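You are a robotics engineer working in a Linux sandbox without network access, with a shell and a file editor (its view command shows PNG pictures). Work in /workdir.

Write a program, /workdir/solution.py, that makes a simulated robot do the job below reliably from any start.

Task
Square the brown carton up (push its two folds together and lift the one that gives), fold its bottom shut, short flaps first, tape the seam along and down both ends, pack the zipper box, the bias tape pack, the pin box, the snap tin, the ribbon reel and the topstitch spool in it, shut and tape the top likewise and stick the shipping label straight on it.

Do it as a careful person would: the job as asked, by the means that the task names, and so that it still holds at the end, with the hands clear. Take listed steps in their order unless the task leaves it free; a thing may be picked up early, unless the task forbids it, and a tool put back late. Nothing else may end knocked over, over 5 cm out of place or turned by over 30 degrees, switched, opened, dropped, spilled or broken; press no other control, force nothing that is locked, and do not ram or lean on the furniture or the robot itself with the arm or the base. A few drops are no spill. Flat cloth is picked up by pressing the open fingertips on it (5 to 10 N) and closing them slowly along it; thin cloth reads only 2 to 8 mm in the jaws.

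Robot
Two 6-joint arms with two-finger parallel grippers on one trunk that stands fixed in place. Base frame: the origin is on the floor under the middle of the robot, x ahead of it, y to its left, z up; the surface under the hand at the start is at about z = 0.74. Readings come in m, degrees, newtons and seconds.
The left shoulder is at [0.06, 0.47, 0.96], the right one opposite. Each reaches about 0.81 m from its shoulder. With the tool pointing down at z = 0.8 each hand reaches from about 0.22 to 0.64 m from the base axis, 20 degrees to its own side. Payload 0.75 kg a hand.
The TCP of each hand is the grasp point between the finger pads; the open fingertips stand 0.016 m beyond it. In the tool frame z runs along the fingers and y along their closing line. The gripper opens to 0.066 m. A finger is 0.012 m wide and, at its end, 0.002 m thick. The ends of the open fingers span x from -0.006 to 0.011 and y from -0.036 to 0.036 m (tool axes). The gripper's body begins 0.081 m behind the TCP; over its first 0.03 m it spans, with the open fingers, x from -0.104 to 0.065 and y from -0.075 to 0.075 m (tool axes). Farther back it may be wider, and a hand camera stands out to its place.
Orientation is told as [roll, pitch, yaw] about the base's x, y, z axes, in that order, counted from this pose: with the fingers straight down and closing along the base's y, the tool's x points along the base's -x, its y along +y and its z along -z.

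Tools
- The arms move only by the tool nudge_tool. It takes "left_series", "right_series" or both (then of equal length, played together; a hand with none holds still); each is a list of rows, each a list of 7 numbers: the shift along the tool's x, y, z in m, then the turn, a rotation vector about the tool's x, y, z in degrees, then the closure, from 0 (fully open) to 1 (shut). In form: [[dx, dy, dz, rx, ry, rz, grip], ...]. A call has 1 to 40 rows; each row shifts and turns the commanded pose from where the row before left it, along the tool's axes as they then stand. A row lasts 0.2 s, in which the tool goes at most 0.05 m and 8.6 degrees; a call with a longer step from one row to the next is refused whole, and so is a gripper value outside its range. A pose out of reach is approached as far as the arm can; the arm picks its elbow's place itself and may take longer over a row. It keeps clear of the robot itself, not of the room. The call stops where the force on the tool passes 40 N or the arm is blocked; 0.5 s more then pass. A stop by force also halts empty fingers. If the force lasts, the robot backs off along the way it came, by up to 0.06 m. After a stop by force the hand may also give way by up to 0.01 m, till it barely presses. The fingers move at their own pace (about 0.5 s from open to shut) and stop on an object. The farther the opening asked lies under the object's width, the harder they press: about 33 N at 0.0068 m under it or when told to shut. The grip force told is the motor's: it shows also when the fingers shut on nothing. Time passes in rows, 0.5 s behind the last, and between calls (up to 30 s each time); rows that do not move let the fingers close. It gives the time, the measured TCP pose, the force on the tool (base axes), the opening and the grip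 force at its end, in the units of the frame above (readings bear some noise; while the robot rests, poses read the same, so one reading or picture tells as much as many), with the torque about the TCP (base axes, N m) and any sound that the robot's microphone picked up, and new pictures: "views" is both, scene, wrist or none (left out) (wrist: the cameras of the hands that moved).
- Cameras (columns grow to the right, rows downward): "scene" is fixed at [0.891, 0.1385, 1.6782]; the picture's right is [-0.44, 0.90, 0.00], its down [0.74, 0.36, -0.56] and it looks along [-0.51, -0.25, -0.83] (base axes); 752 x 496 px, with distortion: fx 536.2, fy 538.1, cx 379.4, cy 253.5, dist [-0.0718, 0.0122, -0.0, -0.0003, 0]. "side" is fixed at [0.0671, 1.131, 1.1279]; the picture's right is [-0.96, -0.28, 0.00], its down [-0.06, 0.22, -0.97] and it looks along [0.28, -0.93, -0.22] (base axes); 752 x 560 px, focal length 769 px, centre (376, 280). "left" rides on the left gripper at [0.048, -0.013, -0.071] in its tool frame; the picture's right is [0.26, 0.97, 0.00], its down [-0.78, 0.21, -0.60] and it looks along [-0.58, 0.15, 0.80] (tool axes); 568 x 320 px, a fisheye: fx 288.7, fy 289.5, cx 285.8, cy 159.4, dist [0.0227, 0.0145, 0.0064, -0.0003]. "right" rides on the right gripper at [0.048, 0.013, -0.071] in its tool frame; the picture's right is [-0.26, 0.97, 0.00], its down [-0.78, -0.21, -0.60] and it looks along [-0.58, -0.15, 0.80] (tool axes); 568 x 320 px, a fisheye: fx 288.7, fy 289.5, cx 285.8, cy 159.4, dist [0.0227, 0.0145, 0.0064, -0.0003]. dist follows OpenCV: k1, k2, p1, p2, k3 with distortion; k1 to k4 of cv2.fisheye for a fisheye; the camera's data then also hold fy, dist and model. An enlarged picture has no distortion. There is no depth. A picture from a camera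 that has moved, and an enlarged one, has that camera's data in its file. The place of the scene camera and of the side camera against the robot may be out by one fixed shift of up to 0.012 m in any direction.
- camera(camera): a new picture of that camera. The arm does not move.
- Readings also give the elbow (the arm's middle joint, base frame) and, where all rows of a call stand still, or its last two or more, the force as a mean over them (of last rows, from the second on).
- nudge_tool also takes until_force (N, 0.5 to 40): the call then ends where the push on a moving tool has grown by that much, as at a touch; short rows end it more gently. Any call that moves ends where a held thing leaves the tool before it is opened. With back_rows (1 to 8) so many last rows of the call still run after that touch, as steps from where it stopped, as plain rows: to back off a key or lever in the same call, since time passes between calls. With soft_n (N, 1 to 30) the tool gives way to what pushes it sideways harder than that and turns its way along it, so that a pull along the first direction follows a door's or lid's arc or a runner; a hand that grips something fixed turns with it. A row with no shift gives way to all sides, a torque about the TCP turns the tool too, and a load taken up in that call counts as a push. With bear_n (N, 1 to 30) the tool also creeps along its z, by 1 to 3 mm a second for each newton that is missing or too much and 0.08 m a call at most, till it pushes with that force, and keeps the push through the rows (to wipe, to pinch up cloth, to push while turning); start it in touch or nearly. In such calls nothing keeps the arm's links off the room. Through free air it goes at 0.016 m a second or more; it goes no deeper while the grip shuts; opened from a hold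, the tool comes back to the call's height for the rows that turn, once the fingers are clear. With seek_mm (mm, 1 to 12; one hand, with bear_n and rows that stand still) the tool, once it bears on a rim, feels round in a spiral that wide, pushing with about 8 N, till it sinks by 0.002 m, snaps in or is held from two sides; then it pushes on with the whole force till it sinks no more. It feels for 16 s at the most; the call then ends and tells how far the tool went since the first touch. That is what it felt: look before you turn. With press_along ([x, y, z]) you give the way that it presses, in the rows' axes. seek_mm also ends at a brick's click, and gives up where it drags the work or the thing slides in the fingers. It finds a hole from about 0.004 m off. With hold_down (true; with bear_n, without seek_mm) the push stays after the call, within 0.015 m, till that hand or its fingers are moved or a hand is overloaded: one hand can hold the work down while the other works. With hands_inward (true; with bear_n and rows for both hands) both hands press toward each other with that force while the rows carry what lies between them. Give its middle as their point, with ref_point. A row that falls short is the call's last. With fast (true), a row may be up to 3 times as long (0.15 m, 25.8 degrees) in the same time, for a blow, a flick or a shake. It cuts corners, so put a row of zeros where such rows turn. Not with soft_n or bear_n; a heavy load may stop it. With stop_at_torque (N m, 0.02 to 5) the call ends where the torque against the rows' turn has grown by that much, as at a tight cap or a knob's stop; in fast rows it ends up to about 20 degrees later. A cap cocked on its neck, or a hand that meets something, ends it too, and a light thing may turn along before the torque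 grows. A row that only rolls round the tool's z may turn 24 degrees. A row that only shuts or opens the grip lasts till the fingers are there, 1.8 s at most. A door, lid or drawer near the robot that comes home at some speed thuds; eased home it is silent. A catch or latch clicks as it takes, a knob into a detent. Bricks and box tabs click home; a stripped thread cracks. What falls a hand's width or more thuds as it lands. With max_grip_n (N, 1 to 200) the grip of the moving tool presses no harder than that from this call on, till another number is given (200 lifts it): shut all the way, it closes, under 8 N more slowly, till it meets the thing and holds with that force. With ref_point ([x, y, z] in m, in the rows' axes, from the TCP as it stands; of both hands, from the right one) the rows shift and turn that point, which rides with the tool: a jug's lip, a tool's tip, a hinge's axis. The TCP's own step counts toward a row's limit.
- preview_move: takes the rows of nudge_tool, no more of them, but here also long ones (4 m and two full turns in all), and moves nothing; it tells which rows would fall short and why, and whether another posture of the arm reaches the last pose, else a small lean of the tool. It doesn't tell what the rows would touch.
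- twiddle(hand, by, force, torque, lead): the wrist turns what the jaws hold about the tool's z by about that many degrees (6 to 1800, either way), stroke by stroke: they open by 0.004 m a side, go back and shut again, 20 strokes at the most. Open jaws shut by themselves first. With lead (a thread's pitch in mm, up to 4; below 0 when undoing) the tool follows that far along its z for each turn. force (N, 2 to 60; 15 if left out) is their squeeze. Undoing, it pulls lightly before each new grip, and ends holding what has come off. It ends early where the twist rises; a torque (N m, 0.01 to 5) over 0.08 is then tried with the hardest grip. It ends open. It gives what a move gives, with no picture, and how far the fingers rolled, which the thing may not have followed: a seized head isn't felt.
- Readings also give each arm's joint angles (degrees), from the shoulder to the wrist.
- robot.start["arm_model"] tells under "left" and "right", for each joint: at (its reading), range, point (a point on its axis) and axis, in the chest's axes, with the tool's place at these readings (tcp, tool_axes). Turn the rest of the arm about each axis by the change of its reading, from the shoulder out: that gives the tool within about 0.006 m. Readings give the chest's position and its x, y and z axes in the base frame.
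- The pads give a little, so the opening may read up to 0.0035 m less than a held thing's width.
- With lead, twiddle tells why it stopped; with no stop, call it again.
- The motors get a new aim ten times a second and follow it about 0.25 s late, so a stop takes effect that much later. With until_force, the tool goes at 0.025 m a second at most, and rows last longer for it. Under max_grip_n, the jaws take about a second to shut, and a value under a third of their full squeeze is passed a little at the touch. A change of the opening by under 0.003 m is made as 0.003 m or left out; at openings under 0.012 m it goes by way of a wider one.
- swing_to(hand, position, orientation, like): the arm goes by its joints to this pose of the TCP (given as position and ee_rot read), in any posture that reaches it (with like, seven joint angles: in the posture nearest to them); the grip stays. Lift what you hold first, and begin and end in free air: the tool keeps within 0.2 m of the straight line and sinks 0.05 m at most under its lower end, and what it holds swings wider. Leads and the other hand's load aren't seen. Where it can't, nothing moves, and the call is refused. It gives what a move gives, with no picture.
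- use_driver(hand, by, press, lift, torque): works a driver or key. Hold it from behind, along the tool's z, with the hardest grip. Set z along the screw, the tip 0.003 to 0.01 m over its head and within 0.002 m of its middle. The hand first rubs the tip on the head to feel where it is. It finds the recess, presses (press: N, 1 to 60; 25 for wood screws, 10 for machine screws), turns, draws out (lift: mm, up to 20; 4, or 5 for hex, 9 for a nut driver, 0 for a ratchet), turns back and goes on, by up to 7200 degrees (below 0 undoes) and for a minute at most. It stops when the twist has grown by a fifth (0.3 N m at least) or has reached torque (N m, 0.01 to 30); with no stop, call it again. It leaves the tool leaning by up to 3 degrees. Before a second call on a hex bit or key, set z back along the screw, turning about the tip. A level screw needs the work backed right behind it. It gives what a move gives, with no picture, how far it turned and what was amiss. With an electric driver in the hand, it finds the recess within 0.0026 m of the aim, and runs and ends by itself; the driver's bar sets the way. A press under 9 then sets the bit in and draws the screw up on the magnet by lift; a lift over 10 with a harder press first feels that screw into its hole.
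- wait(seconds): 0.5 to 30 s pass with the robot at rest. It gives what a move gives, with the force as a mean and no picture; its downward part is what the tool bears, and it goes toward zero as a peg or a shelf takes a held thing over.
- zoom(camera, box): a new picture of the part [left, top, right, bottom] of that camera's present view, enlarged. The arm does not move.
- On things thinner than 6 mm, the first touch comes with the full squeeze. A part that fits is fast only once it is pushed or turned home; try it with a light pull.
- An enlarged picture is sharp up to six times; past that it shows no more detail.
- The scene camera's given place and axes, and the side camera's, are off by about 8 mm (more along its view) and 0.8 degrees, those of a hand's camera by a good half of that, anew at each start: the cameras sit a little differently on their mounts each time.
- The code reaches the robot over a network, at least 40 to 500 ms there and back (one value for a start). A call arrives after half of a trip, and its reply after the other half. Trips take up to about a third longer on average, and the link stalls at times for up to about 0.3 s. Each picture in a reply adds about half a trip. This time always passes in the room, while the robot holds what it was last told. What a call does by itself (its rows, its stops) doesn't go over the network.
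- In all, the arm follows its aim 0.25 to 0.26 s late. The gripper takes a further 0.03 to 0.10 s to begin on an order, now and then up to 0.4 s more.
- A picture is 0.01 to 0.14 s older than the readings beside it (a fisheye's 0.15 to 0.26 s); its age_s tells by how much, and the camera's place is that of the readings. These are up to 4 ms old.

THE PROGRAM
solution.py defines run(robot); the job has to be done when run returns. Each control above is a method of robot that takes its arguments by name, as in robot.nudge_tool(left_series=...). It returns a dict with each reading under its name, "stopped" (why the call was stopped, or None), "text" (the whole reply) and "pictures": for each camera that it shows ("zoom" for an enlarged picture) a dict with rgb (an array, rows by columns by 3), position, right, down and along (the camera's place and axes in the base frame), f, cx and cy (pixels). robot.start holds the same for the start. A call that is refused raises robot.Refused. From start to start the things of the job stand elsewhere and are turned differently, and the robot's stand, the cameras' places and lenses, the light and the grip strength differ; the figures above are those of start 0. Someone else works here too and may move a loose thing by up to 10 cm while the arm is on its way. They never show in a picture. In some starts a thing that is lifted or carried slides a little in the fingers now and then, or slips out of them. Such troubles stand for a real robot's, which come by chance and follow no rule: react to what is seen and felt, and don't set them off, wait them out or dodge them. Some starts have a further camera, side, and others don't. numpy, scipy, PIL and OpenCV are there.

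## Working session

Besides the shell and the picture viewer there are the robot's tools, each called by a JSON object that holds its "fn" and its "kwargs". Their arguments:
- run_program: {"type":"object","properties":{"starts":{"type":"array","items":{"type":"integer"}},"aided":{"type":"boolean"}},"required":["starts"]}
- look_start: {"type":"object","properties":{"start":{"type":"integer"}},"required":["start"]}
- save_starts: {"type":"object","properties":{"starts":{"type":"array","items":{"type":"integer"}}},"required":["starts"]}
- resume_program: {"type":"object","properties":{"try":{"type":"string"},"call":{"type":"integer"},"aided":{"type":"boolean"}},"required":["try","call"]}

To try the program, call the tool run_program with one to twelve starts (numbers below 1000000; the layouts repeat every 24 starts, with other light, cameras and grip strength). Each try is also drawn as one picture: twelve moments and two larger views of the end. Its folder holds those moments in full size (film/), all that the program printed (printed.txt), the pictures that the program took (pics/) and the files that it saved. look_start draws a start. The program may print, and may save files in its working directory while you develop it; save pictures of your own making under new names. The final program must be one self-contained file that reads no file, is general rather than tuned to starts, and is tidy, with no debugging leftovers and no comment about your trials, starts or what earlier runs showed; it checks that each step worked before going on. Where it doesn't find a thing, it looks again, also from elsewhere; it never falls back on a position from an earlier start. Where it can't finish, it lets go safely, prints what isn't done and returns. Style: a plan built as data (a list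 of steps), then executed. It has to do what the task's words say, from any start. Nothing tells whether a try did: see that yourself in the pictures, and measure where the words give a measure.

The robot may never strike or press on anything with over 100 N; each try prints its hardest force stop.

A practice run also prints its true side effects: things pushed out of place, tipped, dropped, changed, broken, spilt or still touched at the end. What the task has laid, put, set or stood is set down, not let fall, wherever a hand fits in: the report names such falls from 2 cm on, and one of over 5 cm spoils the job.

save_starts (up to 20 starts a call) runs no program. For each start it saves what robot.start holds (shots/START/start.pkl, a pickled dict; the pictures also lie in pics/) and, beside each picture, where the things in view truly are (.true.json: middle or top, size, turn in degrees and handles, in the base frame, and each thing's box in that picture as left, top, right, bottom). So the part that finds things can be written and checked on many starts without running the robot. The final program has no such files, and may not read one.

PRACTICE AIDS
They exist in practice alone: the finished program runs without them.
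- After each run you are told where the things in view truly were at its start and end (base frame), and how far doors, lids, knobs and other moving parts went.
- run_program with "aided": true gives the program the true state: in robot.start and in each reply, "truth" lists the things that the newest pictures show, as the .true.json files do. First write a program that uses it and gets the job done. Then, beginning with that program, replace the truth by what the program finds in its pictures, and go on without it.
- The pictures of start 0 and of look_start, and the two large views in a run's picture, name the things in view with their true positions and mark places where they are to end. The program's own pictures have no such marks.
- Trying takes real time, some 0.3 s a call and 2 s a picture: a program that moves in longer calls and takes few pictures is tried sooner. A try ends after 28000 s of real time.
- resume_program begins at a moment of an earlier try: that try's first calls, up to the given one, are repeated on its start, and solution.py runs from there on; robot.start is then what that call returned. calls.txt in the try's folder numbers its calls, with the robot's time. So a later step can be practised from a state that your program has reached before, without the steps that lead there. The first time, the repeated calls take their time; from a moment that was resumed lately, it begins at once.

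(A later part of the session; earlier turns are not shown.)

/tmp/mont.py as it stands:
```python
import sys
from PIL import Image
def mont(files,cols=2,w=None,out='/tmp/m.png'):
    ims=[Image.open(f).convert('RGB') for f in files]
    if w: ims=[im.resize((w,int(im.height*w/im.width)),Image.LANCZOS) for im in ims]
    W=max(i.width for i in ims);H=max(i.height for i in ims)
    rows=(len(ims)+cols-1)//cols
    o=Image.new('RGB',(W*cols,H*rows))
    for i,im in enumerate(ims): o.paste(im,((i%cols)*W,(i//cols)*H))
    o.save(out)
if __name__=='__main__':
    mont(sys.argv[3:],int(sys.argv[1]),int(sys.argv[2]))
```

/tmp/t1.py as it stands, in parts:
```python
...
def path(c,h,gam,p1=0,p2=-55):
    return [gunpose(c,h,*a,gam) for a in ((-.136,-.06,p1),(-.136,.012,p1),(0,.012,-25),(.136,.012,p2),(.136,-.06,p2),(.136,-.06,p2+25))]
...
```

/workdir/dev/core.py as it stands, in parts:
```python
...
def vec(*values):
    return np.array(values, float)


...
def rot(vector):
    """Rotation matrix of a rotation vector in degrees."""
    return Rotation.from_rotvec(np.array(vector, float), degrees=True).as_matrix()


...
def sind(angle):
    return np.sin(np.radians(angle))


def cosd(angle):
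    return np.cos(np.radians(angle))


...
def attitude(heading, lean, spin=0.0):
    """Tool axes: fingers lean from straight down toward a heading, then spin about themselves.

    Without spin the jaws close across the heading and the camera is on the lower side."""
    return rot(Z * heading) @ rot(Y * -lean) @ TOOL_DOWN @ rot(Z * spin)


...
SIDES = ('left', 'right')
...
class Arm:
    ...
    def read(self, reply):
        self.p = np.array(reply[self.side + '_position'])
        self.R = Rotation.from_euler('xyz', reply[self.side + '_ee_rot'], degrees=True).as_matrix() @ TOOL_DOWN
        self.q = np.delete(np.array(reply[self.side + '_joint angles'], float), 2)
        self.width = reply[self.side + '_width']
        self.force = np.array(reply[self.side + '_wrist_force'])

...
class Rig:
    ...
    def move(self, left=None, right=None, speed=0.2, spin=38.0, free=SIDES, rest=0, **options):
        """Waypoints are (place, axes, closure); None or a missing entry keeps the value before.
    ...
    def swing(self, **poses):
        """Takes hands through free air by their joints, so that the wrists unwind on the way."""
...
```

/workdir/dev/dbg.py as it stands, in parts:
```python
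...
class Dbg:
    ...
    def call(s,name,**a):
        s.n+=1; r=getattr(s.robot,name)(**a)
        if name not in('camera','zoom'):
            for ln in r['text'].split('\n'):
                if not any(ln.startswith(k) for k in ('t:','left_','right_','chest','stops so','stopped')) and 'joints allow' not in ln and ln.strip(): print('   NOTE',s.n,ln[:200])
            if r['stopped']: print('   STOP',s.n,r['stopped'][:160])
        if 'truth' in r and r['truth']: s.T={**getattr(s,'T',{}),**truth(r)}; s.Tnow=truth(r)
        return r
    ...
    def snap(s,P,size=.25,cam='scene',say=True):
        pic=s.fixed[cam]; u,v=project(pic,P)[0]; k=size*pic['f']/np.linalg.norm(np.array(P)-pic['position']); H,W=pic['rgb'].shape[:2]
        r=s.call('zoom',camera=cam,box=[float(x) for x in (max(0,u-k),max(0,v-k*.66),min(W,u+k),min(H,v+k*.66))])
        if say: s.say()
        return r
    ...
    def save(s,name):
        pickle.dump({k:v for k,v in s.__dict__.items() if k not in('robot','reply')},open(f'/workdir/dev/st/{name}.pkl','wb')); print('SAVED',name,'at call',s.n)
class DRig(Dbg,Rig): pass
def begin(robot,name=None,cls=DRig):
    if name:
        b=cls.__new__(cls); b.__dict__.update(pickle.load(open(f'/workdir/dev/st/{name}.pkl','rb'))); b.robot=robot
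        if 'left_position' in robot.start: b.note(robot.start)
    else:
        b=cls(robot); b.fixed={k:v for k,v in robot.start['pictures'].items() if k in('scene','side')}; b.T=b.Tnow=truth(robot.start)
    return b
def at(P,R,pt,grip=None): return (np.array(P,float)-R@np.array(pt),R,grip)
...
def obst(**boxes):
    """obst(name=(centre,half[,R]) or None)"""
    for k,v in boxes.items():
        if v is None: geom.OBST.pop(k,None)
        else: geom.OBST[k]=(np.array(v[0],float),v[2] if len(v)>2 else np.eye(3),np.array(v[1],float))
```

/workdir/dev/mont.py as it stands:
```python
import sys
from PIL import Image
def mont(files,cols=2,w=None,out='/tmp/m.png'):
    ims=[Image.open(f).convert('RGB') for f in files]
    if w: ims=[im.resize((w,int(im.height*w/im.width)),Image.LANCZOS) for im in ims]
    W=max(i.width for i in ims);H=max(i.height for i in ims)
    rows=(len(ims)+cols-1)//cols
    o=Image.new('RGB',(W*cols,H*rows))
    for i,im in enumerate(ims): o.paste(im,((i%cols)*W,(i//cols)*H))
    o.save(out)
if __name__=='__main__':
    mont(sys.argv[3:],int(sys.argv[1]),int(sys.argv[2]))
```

View /tmp/m.png

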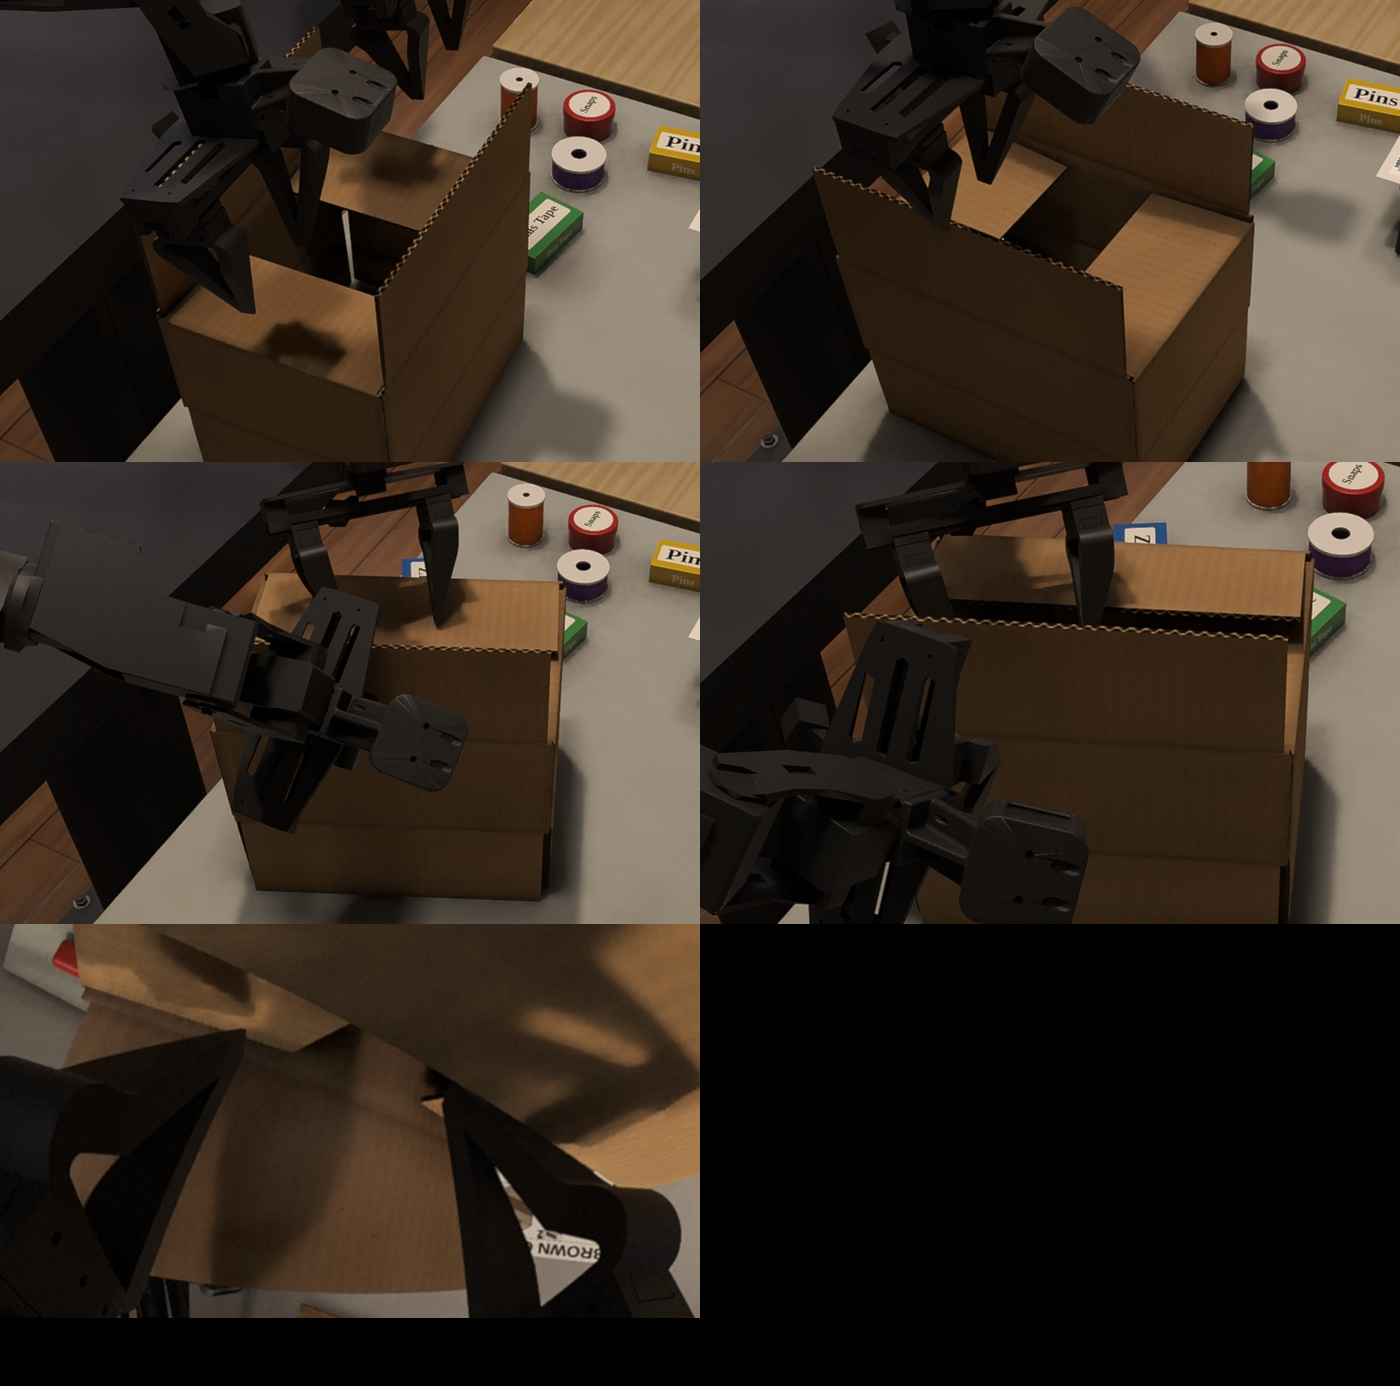

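```bash
cd /workdir
cat > solution.py <<'EOF'
import sys
sys.path.insert(0,'/workdir/dev')
from dbg import *
tip=vec(0,0,.016)
def paths(P): return {h:[p[h] for p in P] for h in SIDES}
def run(robot):
    b=begin(robot,'creased'); L,Rr=b.left,b.right
    c=vec(.434,-.078,.926)
    def rep(t): b.rep('left',t,None,tip); b.rep('right','',None,tip)
    def grip(c,yaw,g,z=.055): return (c+rot(Z*yaw)@vec(-.087,0,z),attitude(yaw-90,0,0),g)
    b.move(left=[(L.p+vec(0,.03,.05),),(L.p+vec(-.03,.15,.05),)],right=[(Rr.p+vec(0,0,.05),),(Rr.p+vec(0,-.06,.08),)])
    b.swing(right=grip(c+vec(0,-.08,0),3,.3,.125)); b.move(right=grip(c,3,.3,.125)); obst(tube=None)
    b.move(right=grip(c,3,.3),speed=.1); b.move(right=grip(c,3,1),rest=3,free=()); b.rep('right','pinch')
    c2=vec(.46,-.12,.926)
    b.move(right=[grip(c+(c2-c)*k,3+87*k,1,.055) for k in np.linspace(0,1,10)],speed=.1,spin=30,free=(),rest=2); b.rep('right','turned')
    c=c2; C=np.eye(3)
    obst(tube=(c-Z*.095,(.124,.089,.092)))
    def flap(a,r=.06):
        y=.089-r*sind(a)+.004*cosd(a); z=r*cosd(a)+.004*sind(a)
        return dict(right=at(c+C@vec(.0,-y,z),C@attitude(90,np.interp(a,(0,90),(55,40)),90),tip,1),
                    left=at(c+C@vec(-.02,y,z+.006),C@attitude(-45,40,0),vec(0,-.035,.016),0))
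    p=flap(-30)['left']; b.swing(left=(p[0]+Y*.03,p[1],p[2]))
    b.move(left=[flap(a)['left'] for a in (-30,0,20,40,60,75,90,98)],speed=.1,free=()); rep('90'); b.snap(c,.25)
    b.move(right=grip(c2,90,.3),rest=2); b.move(right=grip(c2,90,.3,.125)); b.move(right=(Rr.p+vec(0,-.08,0),))
    p=flap(-30)['right']; b.swing(right=(p[0]-Y*.03,p[1],p[2])); b.snap(c,.25)
    b.move(right=[flap(a)['right'] for a in (-30,0,20,40,60,75,90,98)],speed=.1,free=()); rep('90'); b.snap(c,.25)
    b.move(left=at(c+C@vec(-.03,0,.003),C@attitude(-45,40,0),tip,0),speed=.05,free=()); rep('astride')
    b.move(right=[flap(a)['right'] for a in (70,40,0)]); b.rep('left','hold',None,tip); b.snap(c,.2); b.call('camera',camera='left')
    b.c,b.C=c,C; b.save('held')
EOF
python3 dev/dry.py 23
```

```text
   near [23] l.tip/tube=-3@12/13
   near [26] r.tip/tube=-3@12/13
   near [27] l.tip/tube=-2@0/7 hands=35@5/7
   near [28] hands=28@1/5
dry ok, t=38
```

{"fn": "resume_program", "kwargs": {"try": "039_start23", "call": 86, "aided": true}}

```text
start 23: the program ran to its end; ended at 217 s after 20 calls; force stops 0; side effects: parcel back bottom is still touched; parcel front bottom is still touched; picture: runs/041_start23/film.png
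truly, at the start (base frame, m): brown carton middle [0.477, -0.055, 0.742], turned -90.0 degrees; zipper box middle [0.337, 0.163, 0.754], turned -59.0 degrees; brown carton inside top [0.432, -0.055, 0.828], turned -90.0 degrees; bias tape pack middle [0.474, 0.132, 0.751], turned 70.0 degrees; pin box middle [0.558, 0.334, 0.752], turned 9.0 degrees; snap tin middle [0.445, 0.342, 0.755], turned 91.0 degrees; ribbon reel middle [0.467, 0.267, 0.754], turned 104.0 degrees; topstitch spool middle [0.377, 0.316, 0.768], turned 40.0 degrees; shipping label middle [0.672, 0.21, 0.815], turned -90.0 degrees; brown carton left bottom flap middle [0.387, -0.02, 0.749], turned to 0.0 degrees (shut 90.0, open 0.0); brown carton front bottom flap middle [0.383, -0.055, 0.742], turned to 0.0 degrees (shut 90.0, open 0.0); brown carton back bottom flap middle [0.383, -0.225, 0.752], turned to 0.0 degrees (shut 90.0, open 0.0); brown carton left wall middle [0.477, -0.02, 0.749], turned to 2.0 degrees (shut 90.0, open 0.0); brown carton right bottom flap middle [0.387, -0.26, 0.745], turned to -0.0 degrees (shut 90.0, open 0.0); brown carton back wall middle [0.477, -0.225, 0.752], turned to 178.0 degrees (shut 90.0, open 0.0); brown carton right wall middle [0.477, -0.26, 0.745], turned to 2.0 degrees (shut 90.0, open 0.0)
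truly, at the end (base frame, m): brown carton middle [0.466, -0.147, 0.876], turned 1.0 degrees; zipper box middle [0.337, 0.163, 0.754], turned -59.0 degrees; brown carton inside top [0.464, -0.06, 0.921], turned 1.0 degrees; bias tape pack middle [0.472, 0.162, 0.751], turned 80.0 degrees; pin box middle [0.558, 0.334, 0.752], turned 9.0 degrees; snap tin middle [0.445, 0.342, 0.755], turned 91.0 degrees; ribbon reel middle [0.467, 0.267, 0.754], turned 104.0 degrees; topstitch spool middle [0.377, 0.316, 0.768], turned 40.0 degrees; shipping label middle [0.672, 0.21, 0.815], turned -90.0 degrees; brown carton front bottom flap middle [0.466, -0.148, 0.97], turned to -1.2 degrees (shut 90.0, open 0.0); brown carton left bottom flap middle [0.384, -0.061, 0.92], turned to 94.6 degrees (shut 90.0, open 0.0); brown carton back bottom flap middle [0.46, -0.015, 0.938], turned to 75.9 degrees (shut 90.0, open 0.0); brown carton left wall middle [0.341, -0.063, 0.876], turned to 90.8 degrees (shut 90.0, open 0.0); brown carton right bottom flap middle [0.542, -0.059, 0.919], turned to 96.0 degrees (shut 90.0, open 0.0); brown carton back wall middle [0.46, 0.027, 0.876], turned to 89.2 degrees (shut 90.0, open 0.0); brown carton front top flap middle [0.466, -0.148, 0.783], turned to -1.6 degrees (shut 90.0, open 0.0)
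truly, parts that move: brown carton left bottom flap turns from 90 (shut) to 0 (open) degrees: 0 at the start, 0 to 94.8 on the way, 94.6 at the end; brown carton front bottom flap turns from 90 (shut) to 0 (open) degrees: 0 at the start, -1.2 to 1.4 on the way, -1.2 at the end; brown carton back bottom flap turns from 90 (shut) to 0 (open) degrees: 0 at the start, -0.2 to 90.5 on the way, 75.9 at the end; brown carton left wall turns from 90 (shut) to 0 (open) degrees: 2 at the start, 2 to 91 on the way, 90.8 at the end; brown carton right bottom flap turns from 90 (shut) to 0 (open) degrees: -0 at the start, -0 to 96.3 on the way, 96 at the end; brown carton back wall turns from 90 (shut) to 0 (open) degrees: 178 at the start, 89 to 178 on the way, 89.2 at the end; brown carton right wall turns from 90 (shut) to 0 (open) degrees: 2 at the start, 2 to 90.5 on the way, 90.5 at the end; brown carton front top flap turns from 90 (shut) to 0 (open) degrees: 0.7 at the start, -3.4 to 0.7 on the way, -1.6 at the end
[91]pinch r p=346,-82,979 e=-1,0,-2 r=0,0,0 F=3,6,1 w=3
[92]turned r p=461,-208,984 e=1,-1,3 r=0,0,-1 F=-4,-3,-1 w=3
[94]90 l p=468,-68,944 e=4,-2,17 r=-2,-1,0 F=3,-2,8 w=66
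[94] r p=463,-211,967 e=3,-4,2 r=0,0,-1 F=0,-1,-1 w=3
   [95] T carton(461,-217,884 yaw -1.0 tilt 93)  bb=81 fb=0 lb=94 lw=87 rb=96 rw=87
   [100] T carton(461,-216,880 yaw -1.0 tilt 92)  bb=85 fb=0 lb=94 lw=87 rb=96 rw=87
[101]90 l p=471,-64,936 e=6,2,9 r=0,-1,0 F=0,2,5 w=66
[101] r p=465,-150,933 e=5,-1,11 r=1,-1,-1 F=0,-4,14 w=0
   [102] T carton(468,-147,876 yaw 1.0 tilt 90)  bb=90 fb=1 lb=94 lw=90 rb=96 rw=90
[103]astride l p=433,-118,933 e=3,2,4 r=0,-1,0 F=-2,8,2 w=66
[103] r p=465,-148,933 e=5,1,11 r=1,-1,-1 F=2,-2,12 w=0
[104]hold l p=432,-119,933 e=2,1,4 r=0,-1,0 F=-3,5,1 w=66
   [105] T carton(466,-147,876 yaw 1.0 tilt 90)  bb=75 fb=-1 ft=-1 lb=94 lw=90 rb=96
SAVED held at call 106
```

```bash
cd /workdir; d=$(ls -d runs/*/ | tail -1); ls $d/pics; python3 dev/mont.py 2 700 $(ls $d/pics/*.png | tail -4)
```

```text
116_zoom.json
116_zoom.png
127_zoom.json
127_zoom.png
133_zoom.json
133_zoom.png
135_zoom.json
135_zoom.png
138_zoom.json
138_zoom.png
139_left.json
139_left.png
```

View /tmp/m.png

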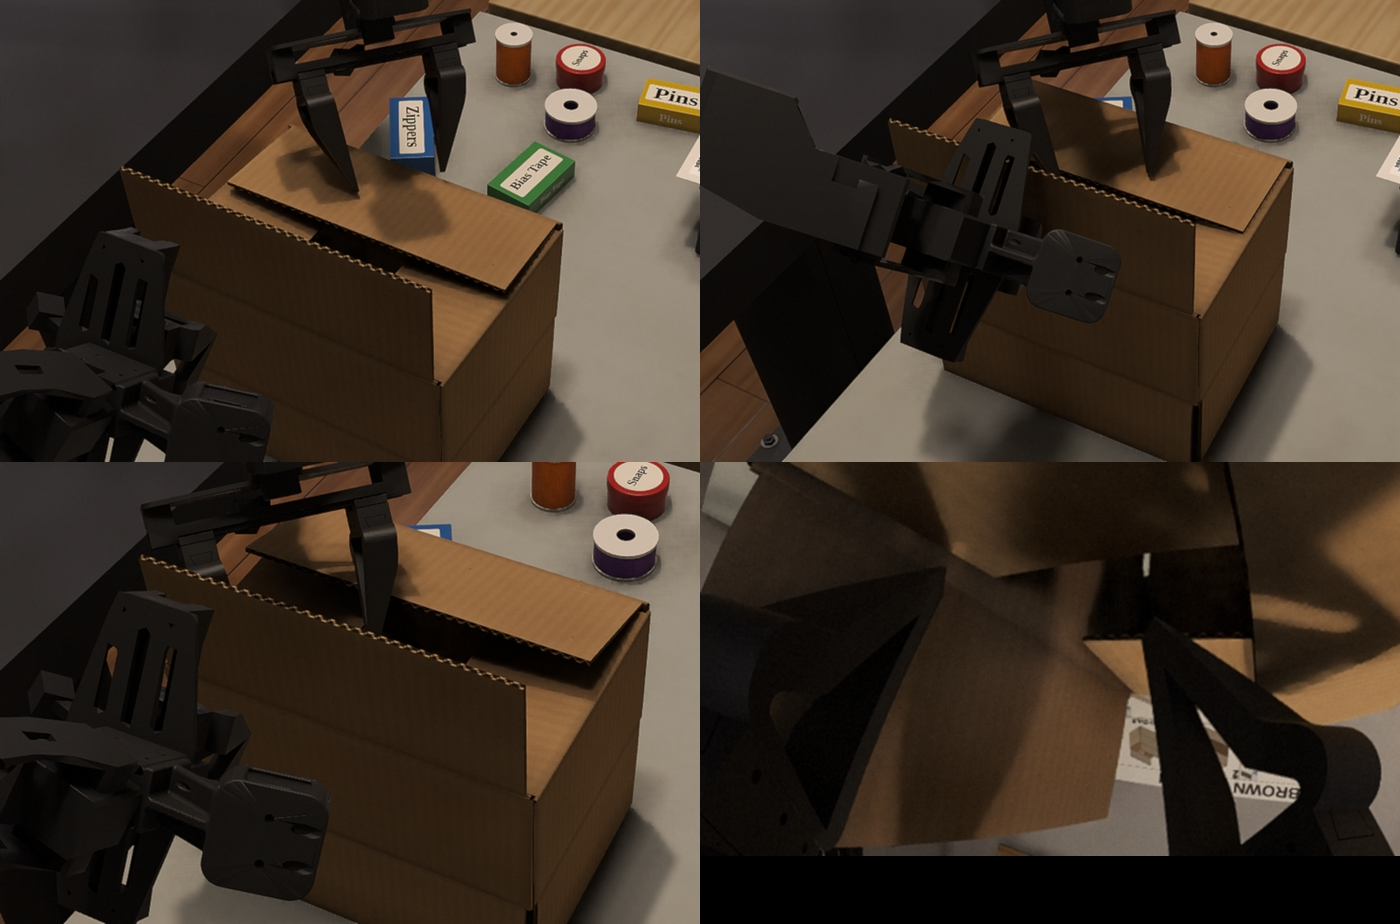

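```bash
cd /workdir
python3 - <<'EOF'
s=open('solution.py').read()
a=s.index("    def flap(a,r=.06):")
s=s[:a]+'''    def flap(a,r=.06):
        y=.089-r*sind(a)+.004*cosd(a); z=r*cosd(a)+.004*sind(a)
        rl=np.interp(a,(40,90),(.06,.047)); yl=.089-rl*sind(a)+.004*cosd(a); zl=rl*cosd(a)+.004*sind(a)
        return dict(right=at(c+C@vec(.0,-y,z),C@attitude(90,np.interp(a,(0,90),(55,40)),90),tip,1),
                    left=at(c+C@vec(0,yl,zl+.004),C@attitude(-90,38,-90),vec(0,.034,.016),0))
    print(attitude(-90,38,-90))
    p=flap(-30)['left']; b.swing(left=(p[0]+Y*.03,p[1],p[2]))
    b.move(left=[flap(a)['left'] for a in (-30,0,20,40,60,75,90)],speed=.1,free=()); rep('90')
    b.move(right=grip(c2,90,.3),rest=2); b.move(right=grip(c2,90,.3,.125)); b.move(right=(Rr.p+vec(0,-.08,0),))
    p=flap(-30)['right']; b.swing(right=(p[0]-Y*.03,p[1],p[2])); b.snap(c,.25)
    b.move(right=[flap(a)['right'] for a in (-30,0,20,40,60,75,90)],speed=.1,free=()); rep('90'); b.snap(c,.25)
    b.c,b.C=c,C; b.save('both')
    b.move(left=[at(c+C@vec(-.03,.04,.012),C@attitude(-90,38,-90),vec(0,.034,.016),0)],speed=.05,free=()); rep('astride')
    b.snap(c,.2); b.call('camera',camera='left')
'''
open('solution.py','w').write(s)
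EOF
python3 dev/dry.py 23
```

```text
[[-1.     0.     0.   ]
 [-0.     0.788 -0.616]
 [-0.    -0.616 -0.788]]Traceback (most recent call last):
  File "/workdir/dev/dry.py", line 61, in <module>
    os.chdir('/tmp'); sp=importlib.util.spec_from_file_location('sol','/workdir/solution.py'); m=importlib.util.module_from_spec(sp); sp.loader.exec_module(m); m.run(f); print('dry ok, t=%.0f'%f.t)
                                                                                                                                                                ~~~~~^^^
  File "/workdir/solution.py", line 25, in run
    b.move(left=[flap(a)['left'] for a in (-30,0,20,40,60,75,90)],speed=.1,free=()); rep('90')
    ~~~~~~^^^^^^^^^^^^^^^^^^^^^^^^^^^^^^^^^^^^^^^^^^^^^^^^^^^^^^^^^^^^^^^^^^^^^^^^^
  File "/workdir/dev/core.py", line 177, in move
    self.add_rows(rows, {side: self.arms[side].command(*between(starts[side], ends[side], step / count))
                               ~~~~~~~~~~~~~~~~~~~~~~~^^^^^^^^^^^^^^^^^^^^^^^^^^^^^^^^^^^^^^^^^^^^^^^^^^
  File "/workdir/dev/core.py", line 126, in command
    raise Setback(f'the {self.side} arm does not reach {np.round(p, 3)}, joints {q}')
core.Setback: the left arm does not reach [ 0.46  -0.054  1.022], joints None
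```

```bash
cd /workdir; sed -i 's/vec(0,.034,.016)/vec(0,-.034,.016)/g; /print(attitude/d' solution.py; python3 dev/dry.py 23
```

```text
dry ok, t=36
```

{"fn": "resume_program", "kwargs": {"try": "039_start23", "call": 86, "aided": true}}

```text
start 23: the program ran to its end; ended at 214 s after 18 calls; force stops 0; side effects: parcel front bottom is still touched; picture: runs/042_start23/film.png
truly, at the start (base frame, m): brown carton middle [0.477, -0.055, 0.742], turned -90.0 degrees; zipper box middle [0.337, 0.163, 0.754], turned -59.0 degrees; brown carton inside top [0.432, -0.055, 0.828], turned -90.0 degrees; bias tape pack middle [0.474, 0.132, 0.751], turned 70.0 degrees; pin box middle [0.558, 0.334, 0.752], turned 9.0 degrees; snap tin middle [0.445, 0.342, 0.755], turned 91.0 degrees; ribbon reel middle [0.467, 0.267, 0.754], turned 104.0 degrees; topstitch spool middle [0.377, 0.316, 0.768], turned 40.0 degrees; shipping label middle [0.672, 0.21, 0.815], turned -90.0 degrees; brown carton left bottom flap middle [0.387, -0.02, 0.749], turned to 0.0 degrees (shut 90.0, open 0.0); brown carton front bottom flap middle [0.383, -0.055, 0.742], turned to 0.0 degrees (shut 90.0, open 0.0); brown carton back bottom flap middle [0.383, -0.225, 0.752], turned to 0.0 degrees (shut 90.0, open 0.0); brown carton left wall middle [0.477, -0.02, 0.749], turned to 2.0 degrees (shut 90.0, open 0.0); brown carton right bottom flap middle [0.387, -0.26, 0.745], turned to -0.0 degrees (shut 90.0, open 0.0); brown carton back wall middle [0.477, -0.225, 0.752], turned to 178.0 degrees (shut 90.0, open 0.0); brown carton right wall middle [0.477, -0.26, 0.745], turned to 2.0 degrees (shut 90.0, open 0.0)
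truly, at the end (base frame, m): brown carton middle [0.464, -0.252, 0.876], turned 1.0 degrees; zipper box middle [0.337, 0.163, 0.754], turned -59.0 degrees; brown carton inside top [0.463, -0.165, 0.921], turned 1.0 degrees; bias tape pack middle [0.472, 0.162, 0.751], turned 80.0 degrees; pin box middle [0.558, 0.334, 0.752], turned 9.0 degrees; snap tin middle [0.445, 0.342, 0.755], turned 91.0 degrees; ribbon reel middle [0.467, 0.267, 0.754], turned 104.0 degrees; topstitch spool middle [0.377, 0.316, 0.768], turned 40.0 degrees; shipping label middle [0.672, 0.21, 0.815], turned -90.0 degrees; brown carton front bottom flap middle [0.463, -0.209, 0.933], turned to 82.3 degrees (shut 90.0, open 0.0); brown carton back bottom flap middle [0.459, -0.093, 0.967], turned to 20.9 degrees (shut 90.0, open 0.0); brown carton back wall middle [0.458, -0.078, 0.876], turned to 89.2 degrees (shut 90.0, open 0.0); brown carton left bottom flap middle [0.382, -0.166, 0.92], turned to 94.6 degrees (shut 90.0, open 0.0); brown carton right bottom flap middle [0.54, -0.164, 0.919], turned to 95.9 degrees (shut 90.0, open 0.0); brown carton left wall middle [0.339, -0.167, 0.876], turned to 90.8 degrees (shut 90.0, open 0.0); brown carton right wall middle [0.583, -0.162, 0.876], turned to 90.8 degrees (shut 90.0, open 0.0)
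truly, parts that move: brown carton left bottom flap turns from 90 (shut) to 0 (open) degrees: 0 at the start, 0 to 94.8 on the way, 94.6 at the end; brown carton front bottom flap turns from 90 (shut) to 0 (open) degrees: 0 at the start, -1 to 82.8 on the way, 82.3 at the end; brown carton back bottom flap turns from 90 (shut) to 0 (open) degrees: 0 at the start, -0.2 to 45.8 on the way, 20.9 at the end; brown carton left wall turns from 90 (shut) to 0 (open) degrees: 2 at the start, 2 to 90.8 on the way, 90.8 at the end; brown carton right bottom flap turns from 90 (shut) to 0 (open) degrees: -0 at the start, -0 to 96.3 on the way, 95.9 at the end; brown carton back wall turns from 90 (shut) to 0 (open) degrees: 178 at the start, 89.2 to 178 on the way, 89.2 at the end; brown carton right wall turns from 90 (shut) to 0 (open) degrees: 2 at the start, 2 to 90.8 on the way, 90.8 at the end; brown carton front top flap turns from 90 (shut) to 0 (open) degrees: 0.7 at the start, 0.6 to 0.7 on the way, 0.6 at the end
[91]pinch r p=346,-82,979 e=-1,0,-2 r=0,0,0 F=3,6,1 w=3
[92]turned r p=461,-208,984 e=1,-1,3 r=0,0,-1 F=-4,-3,-1 w=3
[94]90 l p=472,-48,937 e=12,3,24 r=-2,-1,2 F=5,2,13 w=66
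[94] r p=467,-217,967 e=7,-10,2 r=-1,0,-1 F=-1,-5,-2 w=3
   [99] T carton(463,-254,876 yaw 1.0 tilt 90)  bb=20 bt=-1 fb=0 lb=94 lw=87 rb=96
[100]90 l p=464,-47,908 e=4,4,-5 r=0,0,0 F=1,3,2 w=66
[100] r p=463,-147,938 e=3,2,8 r=1,-1,-1 F=-4,-2,3 w=0
   [101] T carton(464,-249,876 yaw 1.0 tilt 90)  bb=20 bt=1 fb=82 lb=94 lw=87 rb=95
SAVED both at call 101
[102]astride l p=430,-53,919 e=0,0,1 r=0,0,0 F=5,-4,0 w=66
[102] r p=463,-146,936 e=3,3,6 r=0,-1,0 F=-3,-1,2 w=0
   [103] T carton(464,-252,876 yaw 1.0 tilt 90)  bb=20 fb=82 lb=94 lw=90 rb=95 rw=90
```

```bash
cd /workdir; d=$(ls -d runs/*/ | tail -1); python3 dev/mont.py 2 700 $(ls $d/pics/*.png | tail -4)
```

```text
(no output)
```

View /tmp/m.png

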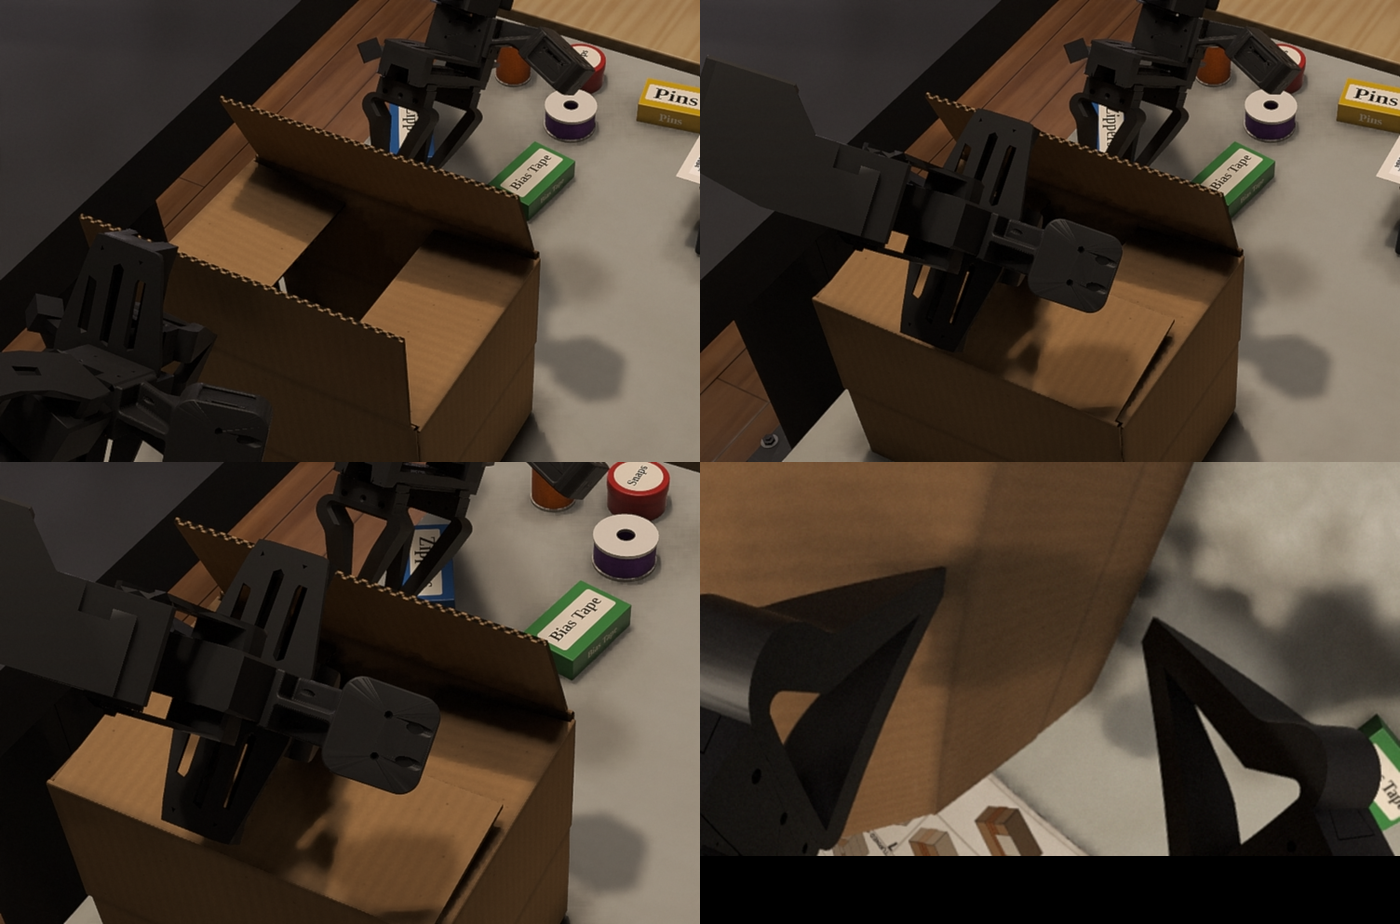

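```bash
cd /workdir
python3 - <<'EOF'
s=open('solution.py').read()
a=s.index("    def flap(a,r=.06):")
s=s[:a]+'''    top=vec(0,-.034,.016)
    def arc(s,a,r,lead):
        n=vec(0,-s*cosd(a),-sind(a)); d=vec(0,-s*sind(a),cosd(a))
        return c+vec(0,s*.085,.004)+d*r+n*(lead-.004)
    def lf(a,r=.068,lead=.008,x=0): return at(arc(1,a,r,lead)+X*x,attitude(-90,32,-90),top,0)
    def rf(a,r=.065,lead=.008): return at(arc(-1,a,r,lead),attitude(90,np.interp(a,(0,90),(55,42)),90),tip,1)
    c=c+vec(0,-.012,0)
    p=lf(-30); b.swing(left=(p[0]+Y*.03,p[1],p[2]))
    b.move(left=[lf(a) for a in (-30,0,20,40,60,75,90)],speed=.1,free=()); rep('90'); b.snap(c,.25)
    b.move(right=grip(c2,90,.3),rest=2); b.move(right=grip(c2,90,.3,.125)); b.move(right=(Rr.p+vec(0,-.08,0),))
    p=rf(-30); b.swing(right=(p[0]-Y*.03,p[1],p[2])); b.snap(c,.25)
    c=c+vec(0,.012,0)
    b.move(right=[rf(a) for a in (-30,0,20,40,60,75,90)],speed=.1,free=()); rep('90'); b.snap(c,.25)
    b.c,b.C=c,C; b.save('both')
    b.move(left=at(c+C@vec(-.04,.028,.0),attitude(-45,40,0),top,0),speed=.05,spin=25,free=()); rep('turned')
    b.move(left=at(c+C@vec(-.04,0,-.006),attitude(-45,40,0),tip,0),speed=.05,free=()); rep('astride')
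    b.move(right=[rf(a,lead=0) for a in (70,40,0)]); b.rep('left','hold',None,tip)
    b.snap(c,.2); b.call('camera',camera='left'); b.save('held')
'''
open('solution.py','w').write(s)
EOF
python3 dev/dry.py 23
```

```text
Traceback (most recent call last):
  File "/workdir/dev/dry.py", line 61, in <module>
    os.chdir('/tmp'); sp=importlib.util.spec_from_file_location('sol','/workdir/solution.py'); m=importlib.util.module_from_spec(sp); sp.loader.exec_module(m); m.run(f); print('dry ok, t=%.0f'%f.t)
                                                                                                                                                                ~~~~~^^^
  File "/workdir/solution.py", line 26, in run
    b.move(left=[lf(a) for a in (-30,0,20,40,60,75,90)],speed=.1,free=()); rep('90'); b.snap(c,.25)
    ~~~~~~^^^^^^^^^^^^^^^^^^^^^^^^^^^^^^^^^^^^^^^^^^^^^^^^^^^^^^^^^^^^^^^
  File "/workdir/dev/core.py", line 177, in move
    self.add_rows(rows, {side: self.arms[side].command(*between(starts[side], ends[side], step / count))
                               ~~~~~~~~~~~~~~~~~~~~~~~^^^^^^^^^^^^^^^^^^^^^^^^^^^^^^^^^^^^^^^^^^^^^^^^^^
  File "/workdir/dev/core.py", line 126, in command
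    raise Setback(f'the {self.side} arm does not reach {np.round(p, 3)}, joints {q}')
core.Setback: the left arm does not reach [ 0.46  -0.056  0.975], joints None
```

```bash
cd /workdir; sed -i 's/attitude(-90,32,-90)/attitude(-70,34,-90)/' solution.py; python3 dev/dry.py 23
```

```text
   near [26] l.tip/tube=-35@11/12 hands=30@10/12 l.finger/tube=-15@11/12
   near [30] hands=20@12/13
   near [32] l.tip/tube=-32@0/15 l.finger/tube=-14@0/15 hands=21@0/15
   near [33] l.tip/tube=-10@5/6 l.finger/tube=2@5/6 hands=30@5/6 l.cube/tube=14@5/6
   near [34] hands=25@1/5
dry ok, t=41
```

```bash
cd /workdir; python3 - <<'EOF'
s=open('solution.py').read()
s=s.replace("def lf(a,r=.068,lead=.008,x=0): return at(arc(1,a,r,lead)+X*x,attitude(-70,34,-90),top,0)",
"def lf(a,lead=.008,x=-.01): return at(arc(1,a,np.interp(a,(40,60,75,90),(.068,.056,.048,.046)),lead)+X*x,attitude(-75,35,-90),top,0)")
s=s.replace("def rf(a,r=.065,lead=.008): return at(arc(-1,a,r,lead),","def rf(a,r=.065,lead=.008): return at(arc(-1,a,r,lead)+X*.02,")
open('solution.py','w').write(s)
EOF
python3 dev/dry.py 23
```

```text
   near [26] l.tip/tube=-14@10/12 l.finger/tube=-3@10/12
   near [32] l.tip/tube=-10@0/14 l.finger/tube=1@0/14
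   near [33] l.tip/tube=-10@5/6 l.finger/tube=2@5/6 l.cube/tube=14@5/6
dry ok, t=41
```

{"fn": "resume_program", "kwargs": {"try": "039_start23", "call": 86, "aided": true}}

```text
start 23: the program ran to its end; ended at 220 s after 21 calls; force stops 0; side effects: parcel back bottom is still touched; parcel front bottom is still touched; picture: runs/043_start23/film.png
truly, at the start (base frame, m): brown carton middle [0.477, -0.055, 0.742], turned -90.0 degrees; zipper box middle [0.337, 0.163, 0.754], turned -59.0 degrees; brown carton inside top [0.432, -0.055, 0.828], turned -90.0 degrees; bias tape pack middle [0.474, 0.132, 0.751], turned 70.0 degrees; pin box middle [0.558, 0.334, 0.752], turned 9.0 degrees; snap tin middle [0.445, 0.342, 0.755], turned 91.0 degrees; ribbon reel middle [0.467, 0.267, 0.754], turned 104.0 degrees; topstitch spool middle [0.377, 0.316, 0.768], turned 40.0 degrees; shipping label middle [0.672, 0.21, 0.815], turned -90.0 degrees; brown carton left bottom flap middle [0.387, -0.02, 0.749], turned to 0.0 degrees (shut 90.0, open 0.0); brown carton front bottom flap middle [0.383, -0.055, 0.742], turned to 0.0 degrees (shut 90.0, open 0.0); brown carton back bottom flap middle [0.383, -0.225, 0.752], turned to 0.0 degrees (shut 90.0, open 0.0); brown carton left wall middle [0.477, -0.02, 0.749], turned to 2.0 degrees (shut 90.0, open 0.0); brown carton right bottom flap middle [0.387, -0.26, 0.745], turned to -0.0 degrees (shut 90.0, open 0.0); brown carton back wall middle [0.477, -0.225, 0.752], turned to 178.0 degrees (shut 90.0, open 0.0); brown carton right wall middle [0.477, -0.26, 0.745], turned to 2.0 degrees (shut 90.0, open 0.0)
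truly, at the end (base frame, m): brown carton middle [0.462, -0.229, 0.876], turned 2.0 degrees; zipper box middle [0.337, 0.163, 0.754], turned -59.0 degrees; brown carton inside top [0.46, -0.142, 0.921], turned 2.0 degrees; bias tape pack middle [0.472, 0.162, 0.751], turned 80.0 degrees; pin box middle [0.558, 0.334, 0.752], turned 9.0 degrees; snap tin middle [0.445, 0.342, 0.755], turned 91.0 degrees; ribbon reel middle [0.467, 0.267, 0.754], turned 104.0 degrees; topstitch spool middle [0.377, 0.316, 0.768], turned 40.0 degrees; shipping label middle [0.672, 0.21, 0.815], turned -90.0 degrees; brown carton back bottom flap middle [0.463, -0.099, 0.928], turned to 88.6 degrees (shut 90.0, open 0.0); brown carton left bottom flap middle [0.384, -0.145, 0.92], turned to 94.6 degrees (shut 90.0, open 0.0); brown carton front bottom flap middle [0.461, -0.186, 0.931], turned to 84.2 degrees (shut 90.0, open 0.0); brown carton back wall middle [0.462, -0.055, 0.876], turned to 91.6 degrees (shut 90.0, open 0.0); brown carton left wall middle [0.34, -0.145, 0.876], turned to 88.4 degrees (shut 90.0, open 0.0); brown carton right bottom flap middle [0.541, -0.139, 0.919], turned to 96.0 degrees (shut 90.0, open 0.0); brown carton right wall middle [0.584, -0.139, 0.876], turned to 88.4 degrees (shut 90.0, open 0.0)
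truly, parts that move: brown carton left bottom flap turns from 90 (shut) to 0 (open) degrees: 0 at the start, 0 to 94.8 on the way, 94.6 at the end; brown carton front bottom flap turns from 90 (shut) to 0 (open) degrees: 0 at the start, -0.5 to 90.4 on the way, 84.2 at the end; brown carton back bottom flap turns from 90 (shut) to 0 (open) degrees: 0 at the start, -0.2 to 88.8 on the way, 88.6 at the end; brown carton left wall turns from 90 (shut) to 0 (open) degrees: 2 at the start, 2 to 90.1 on the way, 88.4 at the end; brown carton right bottom flap turns from 90 (shut) to 0 (open) degrees: -0 at the start, -0 to 96.3 on the way, 96 at the end; brown carton back wall turns from 90 (shut) to 0 (open) degrees: 178 at the start, 89.9 to 178 on the way, 91.6 at the end; brown carton right wall turns from 90 (shut) to 0 (open) degrees: 2 at the start, 2 to 90.1 on the way, 88.4 at the end; brown carton front top flap turns from 90 (shut) to 0 (open) degrees: 0.7 at the start, 0.6 to 0.7 on the way, 0.6 at the end
[91]pinch r p=346,-82,978 e=-1,1,-3 r=0,0,0 F=1,4,1 w=3
[92]turned r p=461,-207,984 e=1,0,3 r=0,0,-1 F=-5,-3,-2 w=3
[94]90 l p=453,-70,950 e=10,-4,43 r=-4,-3,1 F=2,4,26 w=64
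[94] r p=466,-216,966 e=6,-9,1 r=-1,0,0 F=-3,-8,-2 w=3
   [95] T carton(465,-223,882 yaw 1.0 tilt 92)  bb=53 fb=2 lb=94 lw=88 rb=96 rw=88
   [100] T carton(464,-223,876 yaw 1.0 tilt 90)  bb=50 fb=1 lb=94 lw=87 rb=96 rw=87
[101]90 l p=453,-71,950 e=10,-5,43 r=-4,-3,1 F=0,1,22 w=64
[101] r p=485,-140,936 e=5,0,10 r=1,-1,-1 F=-1,-3,8 w=0
   [102] T carton(465,-223,876 yaw 1.0 tilt 90)  bb=50 fb=90 lb=94 lw=88 rb=96 rw=88
SAVED both at call 102
[103]turned l p=453,-68,955 e=9,0,29 r=-3,-2,1 F=7,-4,7 w=66
[103] r p=485,-139,936 e=5,1,10 r=1,-1,-1 F=-3,-3,8 w=0
[104]astride l p=433,-117,937 e=13,3,17 r=-1,-2,1 F=0,8,6 w=66
[104] r p=486,-140,935 e=6,0,9 r=1,-1,-1 F=-3,-4,7 w=0
[105]hold l p=428,-120,937 e=8,0,17 r=-1,-2,0 F=0,6,6 w=66
   [106] T carton(462,-229,876 yaw 2.0 tilt 90)  bb=88 fb=84 lb=94 lw=88 rb=96 rw=88
SAVED held at call 107
```

```bash
cd /workdir; d=$(ls -d runs/*/ | tail -1); python3 dev/mont.py 2 700 $(ls $d/pics/*.png | tail -5 | head -4)
```

```text
(no output)
```

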